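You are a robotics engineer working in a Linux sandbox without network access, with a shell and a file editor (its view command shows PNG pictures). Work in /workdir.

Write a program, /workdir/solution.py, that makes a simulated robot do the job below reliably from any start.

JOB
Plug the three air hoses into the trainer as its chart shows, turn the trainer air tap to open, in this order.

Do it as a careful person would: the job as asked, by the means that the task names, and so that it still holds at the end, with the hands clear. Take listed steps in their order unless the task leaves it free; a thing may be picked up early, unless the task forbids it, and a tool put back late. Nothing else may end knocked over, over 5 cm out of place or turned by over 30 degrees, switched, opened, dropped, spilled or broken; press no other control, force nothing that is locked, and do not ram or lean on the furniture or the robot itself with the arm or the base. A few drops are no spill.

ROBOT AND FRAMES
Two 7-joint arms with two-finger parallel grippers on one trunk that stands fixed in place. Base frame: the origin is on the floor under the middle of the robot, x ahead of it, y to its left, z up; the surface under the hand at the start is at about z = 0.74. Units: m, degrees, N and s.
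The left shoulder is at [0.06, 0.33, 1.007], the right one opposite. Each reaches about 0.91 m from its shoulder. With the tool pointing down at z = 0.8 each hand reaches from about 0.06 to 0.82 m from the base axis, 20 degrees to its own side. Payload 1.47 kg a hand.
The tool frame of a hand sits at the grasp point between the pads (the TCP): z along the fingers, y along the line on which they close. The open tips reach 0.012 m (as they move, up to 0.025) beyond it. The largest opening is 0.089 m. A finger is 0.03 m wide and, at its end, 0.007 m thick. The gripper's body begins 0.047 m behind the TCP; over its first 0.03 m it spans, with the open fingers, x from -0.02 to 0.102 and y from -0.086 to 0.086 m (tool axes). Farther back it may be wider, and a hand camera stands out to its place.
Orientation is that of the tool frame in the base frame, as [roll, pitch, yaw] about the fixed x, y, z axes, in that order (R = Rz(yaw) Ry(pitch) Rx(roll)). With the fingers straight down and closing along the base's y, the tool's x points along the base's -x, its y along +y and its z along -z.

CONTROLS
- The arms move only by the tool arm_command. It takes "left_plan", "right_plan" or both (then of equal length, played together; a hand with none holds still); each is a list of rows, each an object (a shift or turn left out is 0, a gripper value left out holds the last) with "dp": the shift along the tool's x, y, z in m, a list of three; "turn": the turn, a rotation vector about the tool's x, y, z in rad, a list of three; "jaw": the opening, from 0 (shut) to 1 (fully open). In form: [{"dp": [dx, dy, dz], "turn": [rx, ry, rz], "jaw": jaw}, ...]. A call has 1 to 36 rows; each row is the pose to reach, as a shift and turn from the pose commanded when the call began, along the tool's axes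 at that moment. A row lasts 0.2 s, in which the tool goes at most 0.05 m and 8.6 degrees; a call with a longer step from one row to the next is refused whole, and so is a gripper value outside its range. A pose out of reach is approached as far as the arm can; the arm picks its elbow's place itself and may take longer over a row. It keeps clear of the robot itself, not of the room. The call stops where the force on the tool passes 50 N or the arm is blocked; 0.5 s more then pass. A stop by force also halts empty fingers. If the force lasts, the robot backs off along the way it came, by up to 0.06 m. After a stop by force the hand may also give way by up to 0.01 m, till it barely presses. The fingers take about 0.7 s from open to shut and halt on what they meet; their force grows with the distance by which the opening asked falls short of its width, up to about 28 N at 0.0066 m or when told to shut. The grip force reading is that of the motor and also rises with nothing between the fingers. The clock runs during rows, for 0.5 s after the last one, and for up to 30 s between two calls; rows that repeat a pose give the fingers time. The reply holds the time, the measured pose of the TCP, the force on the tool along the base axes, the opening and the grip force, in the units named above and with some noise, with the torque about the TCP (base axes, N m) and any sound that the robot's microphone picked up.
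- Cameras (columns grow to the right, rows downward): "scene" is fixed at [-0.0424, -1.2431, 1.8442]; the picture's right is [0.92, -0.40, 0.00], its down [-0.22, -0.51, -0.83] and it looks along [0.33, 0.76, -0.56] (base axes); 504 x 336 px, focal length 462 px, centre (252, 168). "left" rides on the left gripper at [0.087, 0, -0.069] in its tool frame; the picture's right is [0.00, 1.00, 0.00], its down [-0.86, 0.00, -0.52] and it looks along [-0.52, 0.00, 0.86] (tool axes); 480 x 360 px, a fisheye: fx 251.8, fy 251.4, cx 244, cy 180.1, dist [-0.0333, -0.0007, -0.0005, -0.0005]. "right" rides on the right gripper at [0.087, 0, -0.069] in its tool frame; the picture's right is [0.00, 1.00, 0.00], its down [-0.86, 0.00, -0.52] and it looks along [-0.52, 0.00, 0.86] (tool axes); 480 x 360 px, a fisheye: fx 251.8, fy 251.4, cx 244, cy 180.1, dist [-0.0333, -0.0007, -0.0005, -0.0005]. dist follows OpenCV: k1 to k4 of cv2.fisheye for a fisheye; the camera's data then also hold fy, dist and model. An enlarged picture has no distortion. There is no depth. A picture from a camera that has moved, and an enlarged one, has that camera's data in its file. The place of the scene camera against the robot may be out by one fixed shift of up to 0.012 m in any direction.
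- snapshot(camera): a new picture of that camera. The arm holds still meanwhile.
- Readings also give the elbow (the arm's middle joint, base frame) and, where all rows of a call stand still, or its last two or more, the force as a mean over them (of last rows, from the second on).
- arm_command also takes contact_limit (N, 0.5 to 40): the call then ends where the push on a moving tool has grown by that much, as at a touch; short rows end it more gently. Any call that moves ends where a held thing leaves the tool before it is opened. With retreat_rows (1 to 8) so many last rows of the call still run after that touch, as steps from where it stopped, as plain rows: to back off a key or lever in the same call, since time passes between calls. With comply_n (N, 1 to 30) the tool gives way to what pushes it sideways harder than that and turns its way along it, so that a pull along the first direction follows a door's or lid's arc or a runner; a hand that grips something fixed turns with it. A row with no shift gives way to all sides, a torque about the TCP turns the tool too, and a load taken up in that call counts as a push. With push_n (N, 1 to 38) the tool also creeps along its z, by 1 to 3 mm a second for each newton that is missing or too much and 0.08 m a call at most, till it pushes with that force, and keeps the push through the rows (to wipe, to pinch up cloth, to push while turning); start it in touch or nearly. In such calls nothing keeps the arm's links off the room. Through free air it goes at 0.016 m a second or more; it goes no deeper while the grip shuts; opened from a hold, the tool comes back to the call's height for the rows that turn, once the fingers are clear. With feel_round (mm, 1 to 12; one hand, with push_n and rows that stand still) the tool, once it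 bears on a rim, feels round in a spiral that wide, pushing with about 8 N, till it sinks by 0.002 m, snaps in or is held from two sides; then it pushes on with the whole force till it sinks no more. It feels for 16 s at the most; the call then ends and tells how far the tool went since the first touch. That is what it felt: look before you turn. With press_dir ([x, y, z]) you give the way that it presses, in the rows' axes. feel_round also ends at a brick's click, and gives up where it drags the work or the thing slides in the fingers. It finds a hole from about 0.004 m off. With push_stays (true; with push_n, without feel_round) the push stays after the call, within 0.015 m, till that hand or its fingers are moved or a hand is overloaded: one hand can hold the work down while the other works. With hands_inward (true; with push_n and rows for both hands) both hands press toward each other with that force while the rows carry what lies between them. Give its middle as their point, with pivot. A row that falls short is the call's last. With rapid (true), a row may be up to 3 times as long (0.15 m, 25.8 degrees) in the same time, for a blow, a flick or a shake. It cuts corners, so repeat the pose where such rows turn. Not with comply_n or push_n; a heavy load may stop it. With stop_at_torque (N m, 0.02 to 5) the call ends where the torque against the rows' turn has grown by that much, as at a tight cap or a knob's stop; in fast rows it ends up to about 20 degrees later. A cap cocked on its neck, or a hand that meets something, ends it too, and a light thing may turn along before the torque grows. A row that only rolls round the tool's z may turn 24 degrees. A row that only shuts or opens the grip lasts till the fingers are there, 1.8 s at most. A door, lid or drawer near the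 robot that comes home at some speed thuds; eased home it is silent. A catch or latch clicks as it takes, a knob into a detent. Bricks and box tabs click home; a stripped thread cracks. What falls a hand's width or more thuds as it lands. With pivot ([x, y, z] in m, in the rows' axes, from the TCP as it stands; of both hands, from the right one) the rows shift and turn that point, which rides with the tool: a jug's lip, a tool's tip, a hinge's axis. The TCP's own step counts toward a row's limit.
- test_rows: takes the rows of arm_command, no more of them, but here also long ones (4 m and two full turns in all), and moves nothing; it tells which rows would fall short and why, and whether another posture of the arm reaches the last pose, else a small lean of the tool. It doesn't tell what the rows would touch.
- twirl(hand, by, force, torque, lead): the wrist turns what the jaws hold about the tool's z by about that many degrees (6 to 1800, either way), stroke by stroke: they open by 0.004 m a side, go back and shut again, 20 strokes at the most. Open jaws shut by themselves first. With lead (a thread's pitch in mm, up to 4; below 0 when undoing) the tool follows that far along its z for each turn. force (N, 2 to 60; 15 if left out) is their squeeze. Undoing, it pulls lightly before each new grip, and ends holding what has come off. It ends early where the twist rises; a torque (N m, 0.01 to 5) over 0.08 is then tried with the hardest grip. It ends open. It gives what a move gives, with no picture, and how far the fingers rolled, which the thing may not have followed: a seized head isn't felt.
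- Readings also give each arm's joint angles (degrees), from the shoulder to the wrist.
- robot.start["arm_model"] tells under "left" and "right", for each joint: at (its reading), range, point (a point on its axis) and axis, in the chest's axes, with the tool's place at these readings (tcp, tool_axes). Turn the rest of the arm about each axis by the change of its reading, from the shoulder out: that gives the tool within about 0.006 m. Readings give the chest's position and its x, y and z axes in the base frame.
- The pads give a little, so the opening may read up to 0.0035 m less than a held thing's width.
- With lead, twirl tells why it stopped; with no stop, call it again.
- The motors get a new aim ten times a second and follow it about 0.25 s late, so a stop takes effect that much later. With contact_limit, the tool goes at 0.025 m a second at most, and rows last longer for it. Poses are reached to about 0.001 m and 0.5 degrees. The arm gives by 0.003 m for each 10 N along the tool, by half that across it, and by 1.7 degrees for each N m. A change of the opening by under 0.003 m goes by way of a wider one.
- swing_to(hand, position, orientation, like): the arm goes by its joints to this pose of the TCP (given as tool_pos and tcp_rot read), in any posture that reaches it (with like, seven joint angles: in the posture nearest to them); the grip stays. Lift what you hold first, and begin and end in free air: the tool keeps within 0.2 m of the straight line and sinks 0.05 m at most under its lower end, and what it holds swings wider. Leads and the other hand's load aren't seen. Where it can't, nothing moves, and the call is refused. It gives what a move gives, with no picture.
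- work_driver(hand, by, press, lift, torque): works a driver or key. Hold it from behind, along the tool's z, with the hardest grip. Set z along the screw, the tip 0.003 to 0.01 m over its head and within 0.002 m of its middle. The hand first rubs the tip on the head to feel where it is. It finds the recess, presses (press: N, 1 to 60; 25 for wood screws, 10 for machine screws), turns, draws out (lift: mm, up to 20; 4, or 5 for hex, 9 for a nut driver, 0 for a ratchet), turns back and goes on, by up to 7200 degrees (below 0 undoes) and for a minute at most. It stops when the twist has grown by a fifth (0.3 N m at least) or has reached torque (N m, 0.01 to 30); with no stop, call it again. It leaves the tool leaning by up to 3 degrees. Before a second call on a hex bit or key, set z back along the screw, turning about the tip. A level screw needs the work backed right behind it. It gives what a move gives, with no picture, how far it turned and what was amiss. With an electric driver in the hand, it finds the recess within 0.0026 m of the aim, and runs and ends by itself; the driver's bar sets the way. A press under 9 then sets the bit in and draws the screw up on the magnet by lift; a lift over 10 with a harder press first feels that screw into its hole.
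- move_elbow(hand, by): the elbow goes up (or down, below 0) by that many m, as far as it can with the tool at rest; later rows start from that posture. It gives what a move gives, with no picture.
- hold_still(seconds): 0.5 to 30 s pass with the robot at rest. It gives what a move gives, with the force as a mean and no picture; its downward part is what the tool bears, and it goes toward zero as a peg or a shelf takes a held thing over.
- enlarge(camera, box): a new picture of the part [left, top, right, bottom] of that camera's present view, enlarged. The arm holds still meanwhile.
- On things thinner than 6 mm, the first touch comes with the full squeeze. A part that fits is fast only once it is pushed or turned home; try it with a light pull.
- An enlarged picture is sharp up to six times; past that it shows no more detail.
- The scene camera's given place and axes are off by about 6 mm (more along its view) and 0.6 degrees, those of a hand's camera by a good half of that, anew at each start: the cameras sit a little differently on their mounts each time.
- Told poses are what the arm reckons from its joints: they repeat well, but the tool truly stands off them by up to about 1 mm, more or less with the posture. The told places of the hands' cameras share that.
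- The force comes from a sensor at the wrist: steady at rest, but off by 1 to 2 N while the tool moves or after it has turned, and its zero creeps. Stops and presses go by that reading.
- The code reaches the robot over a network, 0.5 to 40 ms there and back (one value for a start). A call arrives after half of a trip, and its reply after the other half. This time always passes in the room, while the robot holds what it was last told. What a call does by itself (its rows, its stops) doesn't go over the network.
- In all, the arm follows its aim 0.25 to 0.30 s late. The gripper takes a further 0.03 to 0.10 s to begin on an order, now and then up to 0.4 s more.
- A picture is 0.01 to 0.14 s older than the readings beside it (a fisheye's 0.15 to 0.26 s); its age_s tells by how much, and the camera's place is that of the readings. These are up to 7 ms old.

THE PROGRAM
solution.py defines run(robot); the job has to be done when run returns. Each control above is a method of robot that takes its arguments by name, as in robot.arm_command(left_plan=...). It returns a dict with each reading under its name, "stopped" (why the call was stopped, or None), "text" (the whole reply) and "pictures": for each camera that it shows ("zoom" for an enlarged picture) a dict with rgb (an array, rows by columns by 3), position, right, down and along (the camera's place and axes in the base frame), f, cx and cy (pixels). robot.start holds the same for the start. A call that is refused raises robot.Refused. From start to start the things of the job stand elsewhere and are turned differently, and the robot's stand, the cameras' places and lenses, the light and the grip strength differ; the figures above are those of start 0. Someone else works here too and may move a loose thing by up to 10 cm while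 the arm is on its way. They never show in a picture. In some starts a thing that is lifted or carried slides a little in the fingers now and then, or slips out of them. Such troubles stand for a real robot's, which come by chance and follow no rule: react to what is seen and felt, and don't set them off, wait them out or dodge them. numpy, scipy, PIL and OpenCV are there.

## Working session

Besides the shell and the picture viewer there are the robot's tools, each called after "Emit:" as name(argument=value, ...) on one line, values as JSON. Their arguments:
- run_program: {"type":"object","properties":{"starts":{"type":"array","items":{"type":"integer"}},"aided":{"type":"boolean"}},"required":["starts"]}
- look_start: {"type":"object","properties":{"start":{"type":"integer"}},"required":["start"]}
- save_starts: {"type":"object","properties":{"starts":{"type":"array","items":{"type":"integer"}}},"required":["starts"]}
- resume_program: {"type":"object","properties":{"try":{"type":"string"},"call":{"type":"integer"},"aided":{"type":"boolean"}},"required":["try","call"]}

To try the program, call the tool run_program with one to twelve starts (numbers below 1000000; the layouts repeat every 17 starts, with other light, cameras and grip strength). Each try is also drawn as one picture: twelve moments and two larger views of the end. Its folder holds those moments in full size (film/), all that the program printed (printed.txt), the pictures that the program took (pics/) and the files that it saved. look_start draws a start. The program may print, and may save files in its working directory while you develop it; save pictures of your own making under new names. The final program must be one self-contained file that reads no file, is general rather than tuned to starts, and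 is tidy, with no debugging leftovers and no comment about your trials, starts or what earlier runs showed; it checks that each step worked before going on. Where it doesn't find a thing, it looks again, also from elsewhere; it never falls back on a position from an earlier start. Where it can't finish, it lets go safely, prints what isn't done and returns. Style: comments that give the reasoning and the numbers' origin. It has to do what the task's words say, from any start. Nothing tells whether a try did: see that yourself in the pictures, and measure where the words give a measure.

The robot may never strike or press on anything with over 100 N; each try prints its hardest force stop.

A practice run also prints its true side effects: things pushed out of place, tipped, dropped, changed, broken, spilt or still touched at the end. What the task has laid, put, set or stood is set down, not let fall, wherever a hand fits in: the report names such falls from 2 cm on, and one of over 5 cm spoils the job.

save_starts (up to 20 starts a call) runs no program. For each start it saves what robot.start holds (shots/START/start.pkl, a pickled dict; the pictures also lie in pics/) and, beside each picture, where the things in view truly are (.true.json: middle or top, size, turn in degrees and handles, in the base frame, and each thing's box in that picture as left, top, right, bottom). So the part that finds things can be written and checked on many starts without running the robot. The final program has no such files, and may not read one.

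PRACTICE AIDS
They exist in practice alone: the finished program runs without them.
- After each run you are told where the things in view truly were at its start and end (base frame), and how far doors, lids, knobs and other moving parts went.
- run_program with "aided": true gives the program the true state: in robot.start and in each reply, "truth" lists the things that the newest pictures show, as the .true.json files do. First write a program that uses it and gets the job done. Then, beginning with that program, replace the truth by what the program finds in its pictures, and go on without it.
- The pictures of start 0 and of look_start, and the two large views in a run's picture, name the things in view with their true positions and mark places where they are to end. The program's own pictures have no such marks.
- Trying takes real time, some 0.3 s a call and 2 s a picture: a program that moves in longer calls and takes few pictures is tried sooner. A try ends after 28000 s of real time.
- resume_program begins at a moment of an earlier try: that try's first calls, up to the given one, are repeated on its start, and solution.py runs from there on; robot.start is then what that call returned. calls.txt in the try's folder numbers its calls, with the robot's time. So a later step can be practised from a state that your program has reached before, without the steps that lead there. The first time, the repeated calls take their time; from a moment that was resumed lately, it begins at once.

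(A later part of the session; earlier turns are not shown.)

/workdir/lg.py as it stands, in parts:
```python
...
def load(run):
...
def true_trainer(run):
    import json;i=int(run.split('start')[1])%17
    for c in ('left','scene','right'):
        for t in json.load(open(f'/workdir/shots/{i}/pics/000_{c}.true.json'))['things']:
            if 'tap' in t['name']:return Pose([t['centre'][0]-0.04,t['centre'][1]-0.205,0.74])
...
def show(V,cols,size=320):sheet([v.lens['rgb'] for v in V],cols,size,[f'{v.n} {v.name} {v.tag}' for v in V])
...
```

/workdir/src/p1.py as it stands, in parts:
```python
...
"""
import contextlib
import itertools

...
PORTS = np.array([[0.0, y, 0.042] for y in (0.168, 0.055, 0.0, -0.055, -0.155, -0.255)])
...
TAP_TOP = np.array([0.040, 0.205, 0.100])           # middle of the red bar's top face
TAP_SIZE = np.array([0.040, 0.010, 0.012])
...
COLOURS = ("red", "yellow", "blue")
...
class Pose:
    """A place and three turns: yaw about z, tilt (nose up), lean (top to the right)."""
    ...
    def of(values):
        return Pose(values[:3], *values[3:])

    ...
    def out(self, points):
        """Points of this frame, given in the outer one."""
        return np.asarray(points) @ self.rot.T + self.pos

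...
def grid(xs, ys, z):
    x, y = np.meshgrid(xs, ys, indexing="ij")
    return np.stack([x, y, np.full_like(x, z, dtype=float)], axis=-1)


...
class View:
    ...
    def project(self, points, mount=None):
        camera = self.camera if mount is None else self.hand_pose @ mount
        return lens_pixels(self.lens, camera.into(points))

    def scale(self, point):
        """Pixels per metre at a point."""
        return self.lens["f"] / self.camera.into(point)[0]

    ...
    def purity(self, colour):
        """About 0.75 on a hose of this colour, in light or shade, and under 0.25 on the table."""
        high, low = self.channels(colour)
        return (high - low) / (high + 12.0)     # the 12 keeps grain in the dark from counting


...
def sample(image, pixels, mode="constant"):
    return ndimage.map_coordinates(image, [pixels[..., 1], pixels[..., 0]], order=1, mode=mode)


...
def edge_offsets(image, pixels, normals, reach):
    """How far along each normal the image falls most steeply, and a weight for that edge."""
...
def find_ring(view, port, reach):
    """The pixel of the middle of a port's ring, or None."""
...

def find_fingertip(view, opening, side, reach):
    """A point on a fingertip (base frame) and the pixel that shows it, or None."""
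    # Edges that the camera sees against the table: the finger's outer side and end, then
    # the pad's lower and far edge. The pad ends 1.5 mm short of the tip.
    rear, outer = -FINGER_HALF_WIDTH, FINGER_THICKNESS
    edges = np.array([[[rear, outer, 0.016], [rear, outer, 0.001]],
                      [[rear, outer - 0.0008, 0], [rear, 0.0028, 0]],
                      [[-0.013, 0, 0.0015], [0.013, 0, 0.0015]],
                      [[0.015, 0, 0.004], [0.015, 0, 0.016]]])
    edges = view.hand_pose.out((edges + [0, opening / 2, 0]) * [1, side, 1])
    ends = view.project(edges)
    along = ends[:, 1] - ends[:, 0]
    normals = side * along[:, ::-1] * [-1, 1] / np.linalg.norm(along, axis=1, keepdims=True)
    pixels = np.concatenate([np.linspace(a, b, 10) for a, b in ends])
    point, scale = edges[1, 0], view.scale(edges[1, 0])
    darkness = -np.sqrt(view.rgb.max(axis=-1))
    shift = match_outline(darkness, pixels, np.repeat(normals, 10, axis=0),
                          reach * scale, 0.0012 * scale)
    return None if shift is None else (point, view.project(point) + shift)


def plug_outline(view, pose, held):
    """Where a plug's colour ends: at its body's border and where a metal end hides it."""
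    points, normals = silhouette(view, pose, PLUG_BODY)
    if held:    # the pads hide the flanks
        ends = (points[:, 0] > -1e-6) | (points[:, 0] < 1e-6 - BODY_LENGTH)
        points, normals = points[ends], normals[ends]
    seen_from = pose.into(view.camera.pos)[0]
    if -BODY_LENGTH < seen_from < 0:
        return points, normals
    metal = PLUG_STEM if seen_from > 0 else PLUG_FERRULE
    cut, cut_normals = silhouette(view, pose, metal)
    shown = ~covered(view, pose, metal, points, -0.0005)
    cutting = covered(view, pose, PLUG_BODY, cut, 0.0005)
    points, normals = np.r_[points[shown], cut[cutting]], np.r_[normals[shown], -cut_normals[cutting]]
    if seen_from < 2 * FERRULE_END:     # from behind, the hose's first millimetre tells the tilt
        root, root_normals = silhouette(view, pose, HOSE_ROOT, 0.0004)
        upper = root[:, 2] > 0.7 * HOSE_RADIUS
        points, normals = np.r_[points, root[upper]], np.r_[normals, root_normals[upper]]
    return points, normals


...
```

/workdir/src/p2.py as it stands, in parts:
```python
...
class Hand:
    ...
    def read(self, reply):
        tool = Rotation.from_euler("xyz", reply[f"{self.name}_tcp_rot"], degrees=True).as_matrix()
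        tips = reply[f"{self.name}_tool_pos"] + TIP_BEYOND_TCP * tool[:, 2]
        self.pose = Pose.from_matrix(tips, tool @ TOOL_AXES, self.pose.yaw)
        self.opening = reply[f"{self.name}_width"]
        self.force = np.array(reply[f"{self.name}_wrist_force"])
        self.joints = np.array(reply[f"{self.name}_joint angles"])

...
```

```bash
cd /workdir && grep -h swing runs/008_start*/moves.txt | cut -c1-330 | sed -e "s/{.*}//" ; grep -h "reach" runs/008_start*/moves.txt | cut -c1-400; cat > t7.py <<'E'
from lg import *
res={};ims=[]
for run in ['008_start%d'%i for i in (3,12,13,22)]:
    V=load(run);T=true_trainer(run)
    for name in ('left','right'):
        O=[(v,j,u) for v in V if v.name==name and v.tag=='ring' for j,q in enumerate(PORTS) if (u:=find_ring(v,T@Pose(q),0.02)) is not None]
        m0=Pose([-0.087,0,0.094],0,-58.84,0).values
        f=lambda x:np.concatenate([(v.project(Pose.of(T.values[:4]+x[6:]).out(PORTS[j]),Pose.of(m0+x[:6]))-u)/v.scale(T.out(PORTS[j]))*1e3 for v,j,u in O])
        s=least_squares(f,np.zeros(10),x_scale=[.001]*3+[1]*3+[.001]*3+[1])
        print(run,name,len(O),(s.x*([1e3]*3+[1]*3+[1e3]*3+[1])).round(2),s.fun.std().round(2))
        res[run,name]=m0+s.x[:6]
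        for v in V:
          if v.name==name and v.tag=='finger':
            v.hand.mount=Pose.of(res[run,name]);o2=[]
            rear,outer=-0.016,0.007
            edges = np.array([[[rear, outer, 0.016], [rear, outer, 0.004]],[[rear, outer - 0.0008, 0], [rear, 0.0028, 0]],[[-0.010, 0, 0.0015], [0.010, 0, 0.0015]],[[0.015, 0, 0.006], [0.015, 0, 0.016]],[[rear, 0.009, 0.018], [rear, 0.013, 0.018]]])
            for side in (1,-1):
                e=v.hand_pose.out((edges+[0,v.w/2,0])*[1,side,1]);ends=v.project(e);al=ends[:,1]-ends[:,0];n=side*al[:,::-1]*[-1,1]/np.linalg.norm(al,axis=1,keepdims=True);n[4]*=-1
                px=np.concatenate([np.linspace(a,b,10) for a,b in ends]);o,w=edge_offsets(-v.rgb.max(-1),px,np.repeat(n,10,0),22)
                o2.append((np.median(o.reshape(5,10),1)/v.scale(e[1,0])*1000).round(2))
            print('      ',v.w,*o2)
pickle.dump(res,open('v/mounts.pkl','wb'))
E
python3 t7.py
```

```text
3 6.9 swing left 0  [0.3506, 0.38, 1.0447] [-180.0, 0.0, -154.9] F [-1.1, -0.5, 1.7] T [0.09, -0.17, 0.0] w 0.089 0.1 q [9.2, -37.8, -13.9, 136.1, -8.6, 81.0, -155.4] []
2 3.5 swing right 0  [0.3503, -0.3801, 1.0447] [-180.0, -0.1, 155.2] F [0.6, 0.4, -0.1] T [-0.05, 0.1, 0.0] w 0.0888 0.1 q [9.4, -37.9, -14.1, 136.1, -8.6, 81.1, -155.7] []
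4 7.3 swing left 0  [0.35, 0.3801, 1.0444] [-179.9, 0.0, -154.9] F [0.9, 1.0, -0.3] T [-0.15, 0.13, 0.0] w 0.0888 0.0 q [9.4, -38.0, -14.1, 136.3, -8.6, 80.9, -155.4] []
3 6.5 swing left 0  [0.3499, 0.3802, 1.0443] [-179.9, 0.1, -155.2] F [0.5, -0.1, 0.3] T [0.01, 0.08, 0.0] w 0.0888 0.1 q [9.3, -38.1, -14.0, 136.4, -8.7, 80.8, -155.7] []
40 54.3 swing left 0  [0.3501, 0.3798, 1.0445] [180.0, 0.1, -155.0] F [0.1, 0.2, -0.1] T [-0.02, 0.02, 0.0] w 0.0883 0.1 q [9.4, -38.0, -14.0, 136.3, -8.7, 80.9, -155.3] []
3 11.2 swing left 0  [0.3498, 0.3801, 1.0454] [-179.9, -0.2, -154.8] F [0.0, 0.1, 0.1] T [-0.02, -0.01, -0.01] w 0.0888 0.0 q [9.9, -38.0, -14.5, 136.0, -8.8, 81.3, -155.1] []
76 97.1 swing right 0  [0.3503, -0.38, 1.0453] [179.9, 0.2, 155.0] F [-0.3, 0.1, 0.4] T [-0.02, -0.03, 0.0] w 0.0884 0.0 q [9.3, -38.1, -14.0, 136.2, -8.6, 81.0, -155.4] []
008_start3 left 18 [ 3.43 -0.9  -1.71 -0.13 -0.23 -0.29 -0.68  0.97 -0.09  0.08] 0.16
       0.0356 [ 1.   -1.87 -0.98 -1.   -2.11] [ 0.13 -2.04  0.47  0.51 -2.49]
       0.0237 [ 0.96 -1.49 -0.81 -0.94 -1.66] [-0.77 -1.62  0.62  0.6  -1.98]
       0.0296 [ 1.02 -1.66 -0.89 -0.98 -2.21] [-0.72 -1.75  0.53  0.55 -2.23]
008_start3 right 18 [ 5.33 -1.62 -2.64 -0.35 -0.06 -0.19 -1.33  0.24 -0.46  0.06] 0.14
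       0.0356 [ 0.35 -1.98 -0.47 -0.47 -2.48] [-0.3  -1.94  0.09  0.04 -2.29]
       0.0237 [ 0.3  -1.6  -0.3  -0.39 -2.03] [-0.35 -1.56  0.22  0.13 -1.81]
       0.0296 [ 0.32 -1.73 -0.39 -0.45 -2.2 ] [-0.3  -1.69  0.15  0.13 -1.99]
008_start12 left 17 [-6.04  1.62  5.88  0.3  -0.12  0.15  0.26 -0.45  0.31  0.19] 0.17
       0.0358 [-0.43 -2.49  0.03  0.05 -2.44] [ 1.37 -2.53 -0.56 -0.43 -2.61]
       0.024 [-0.51 -2.03  0.15  0.15 -1.93] [ 0.25 -2.08 -0.3  -0.35 -2.1 ]
       0.0301 [-0.56 -2.23  0.23  0.25  3.07] [ 0.15 -2.23 -0.3  -0.3  -2.28]
008_start12 right 18 [-0.85  0.73  5.64  0.1  -0.25 -0.19 -0.3   0.5  -0.27  0.02] 0.12
       0.0355 [ 0.56 -2.05 -0.65 -0.65 -2.6 ] [-0.42 -2.04  0.23  0.23 -2.46]
       0.0237 [ 0.46 -1.62 -0.46 -0.51 -2.13] [-0.51 -1.62  0.37  0.32 -1.99]
       0.0294 [ 0.6  -1.76 -0.6  -0.67 -2.32] [-0.32 -1.81  0.23  0.21 -2.36]
008_start13 left 18 [ 3.86  1.99  0.21  0.11  0.19  0.09 -0.72 -0.15  0.65 -0.15] 0.11
       0.0356 [-0.56 -2.2   0.26  0.34 -2.69] [ 0.56 -2.2  -0.78 -0.73 -2.78]
       0.0238 [-0.67 -1.81  0.47  0.47 -2.2 ] [ 0.52 -1.77 -0.56 -0.65 -2.26]
       0.0297 [-0.63 -1.98  0.39  0.47  2.11] [ 0.54 -1.9  -0.65 -0.69 -2.48]
008_start13 right 18 [ 2.    2.7  -4.64 -0.23  0.05 -0.67 -0.82  0.23 -0.25  0.  ] 0.1
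       0.0356 [ 0.13 -1.49  0.   -0.13 -1.46] [ 0.17 -1.49 -0.08 -0.21 -1.32]
       0.0238 [ 0.   -1.06  0.13  0.   -0.95] [ 0.04 -1.1   0.11 -0.08 -0.81]
       0.0297 [ 0.08 -1.23  0.08 -0.08 -1.12] [ 0.13 -1.27  0.04 -0.13  0.87]
008_start22 left 18 [-0.86  0.11  3.98 -0.37  0.13 -0.39 -0.73 -0.23 -0.16 -0.02] 0.11
       0.0356 [ 0.59 -1.74 -0.55 -0.64 -2.01] [ 0.98 -1.78  0.18  0.14 -2.29]
       0.0235 [ 0.64 -1.32 -0.53 -0.64 -1.55] [-0.32 -1.37  0.23  0.14 -1.78]
       0.0297 [ 0.55 -1.51 -0.46 -0.55  2.76] [-0.43 -1.51  0.3   0.23 -2.03]
008_start22 right 18 [-4.32  0.88  5.59  0.47  0.07  0.9  -0.65 -1.2  -0.36 -0.08] 0.13
       0.0359 [-0.57 -2.31  0.28  0.38 -2.71] [ 0.61 -2.26 -0.66 -0.61 -2.35]
       0.024 [-0.61 -1.93  0.47  0.47 -2.19] [ 0.57 -1.84 -0.52 -0.52 -1.88]
       0.03 [-0.61 -2.08  0.42  0.47 -2.36] [ 0.52 -1.98 -0.52 -0.52 -2.07]
```

```bash
cd /workdir && python3 - <<'E'
s=open('src/p1.py').read()
a=s.index('def find_fingertip');b=s.index('def plug_outline')
s=s[:a]+'''def read_chart(view, trainer):
    """For each colour the two ports that the chart joins with it, or None.

    The chart draws the ports side by side in the trainer's order, and a coloured line
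    drops from each. A level cut just under them meets all six lines, two of a colour.
    """
    cell = 0.001
    # The board stands 0.17 m behind the face; its lean and exact place don't matter.
    places = grid(np.arange(0.12, 0.36, 2 * cell), np.arange(0.3, -0.3, -cell), 0.17)[..., ::-1]
    pixels = view.project(trainer.out(places))
    masks = {colour: sample(view.purity(colour), pixels) > 0.35 for colour in COLOURS}
    votes = collections.Counter()
    for row in range(len(places)):
        lines = sorted((run.start, run.stop - run.start, colour) for colour in COLOURS
                       for run, in ndimage.find_objects(ndimage.label(masks[colour][row])[0])
                       if (run.stop - run.start) * cell > 0.002)
        order = tuple(colour for _, width, colour in lines if width * cell < 0.02)
        if len(order) == len(lines) and all(order.count(colour) == 2 for colour in COLOURS):
            votes[order] += 1
    for order, count in votes.items():
        if count >= max(5, 0.8 * votes.total()):
            return {colour: [i for i in range(6) if order[i] == colour] for colour in COLOURS}
    return None


def find_tap(view, trainer):
    """The middle of the tap's red bar and its direction, from straight above, or None."""
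    places = trainer.out(TAP_TOP + grid(*[np.arange(-0.035, 0.035, 0.0005)] * 2, 0))
    labels, count = ndimage.label(sample(view.purity("red"), view.project(places)) > 0.35)
    if count == 0:
        return None
    points = places[labels == 1 + np.bincount(labels.ravel())[1:].argmax()]
    if len(points) * 0.0005 ** 2 < 0.5 * TAP_SIZE[0] * TAP_SIZE[1]:
        return None
    along = np.linalg.eigh(np.cov(points.T))[1][:, -1]
    return Pose(points.mean(axis=0), np.degrees(np.arctan2(along[1], along[0])))


'''+s[b:]
s=s.replace("import contextlib\n","import collections\nimport contextlib\n")
open('src/p1.py','w').write(s)
E
python3 - <<'E'
from lg import *
W=[]
for run in sorted(os.listdir('runs')):
    if run[:3] in('007','008'):
        for v in load(run):
            if v.tag=='chart' and v.lens.get('model'):
                print(run,v.name,read_chart(v,true_trainer(run)));W.append(v)
show(W[::2][:8],4,400)
E
```

```text
007_start0 left {'red': [1, 4], 'yellow': [3, 5], 'blue': [0, 2]}
007_start0 right {'red': [1, 4], 'yellow': [3, 5], 'blue': [0, 2]}
007_start10 left {'red': [1, 4], 'yellow': [3, 5], 'blue': [0, 2]}
007_start10 right {'red': [1, 4], 'yellow': [3, 5], 'blue': [0, 2]}
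007_start13 left {'red': [1, 4], 'yellow': [3, 5], 'blue': [0, 2]}
007_start13 right {'red': [1, 4], 'yellow': [3, 5], 'blue': [0, 2]}
007_start3 left {'red': [1, 4], 'yellow': [3, 5], 'blue': [0, 2]}
007_start3 right {'red': [1, 4], 'yellow': [3, 5], 'blue': [0, 2]}
007_start5 left {'red': [1, 4], 'yellow': [3, 5], 'blue': [0, 2]}
007_start5 right {'red': [1, 4], 'yellow': [3, 5], 'blue': [0, 2]}
007_start9 left {'red': [1, 4], 'yellow': [3, 5], 'blue': [0, 2]}
007_start9 right {'red': [1, 4], 'yellow': [3, 5], 'blue': [0, 2]}
008_start12 left {'red': [1, 4], 'yellow': [3, 5], 'blue': [0, 2]}
008_start12 right {'red': [1, 4], 'yellow': [3, 5], 'blue': [0, 2]}
008_start13 left {'red': [1, 4], 'yellow': [3, 5], 'blue': [0, 2]}
008_start13 right {'red': [1, 4], 'yellow': [3, 5], 'blue': [0, 2]}
008_start22 left {'red': [1, 4], 'yellow': [3, 5], 'blue': [0, 2]}
008_start22 right {'red': [1, 4], 'yellow': [3, 5], 'blue': [0, 2]}
008_start3 left {'red': [1, 4], 'yellow': [3, 5], 'blue': [0, 2]}
008_start3 right {'red': [1, 4], 'yellow': [3, 5], 'blue': [0, 2]}
```

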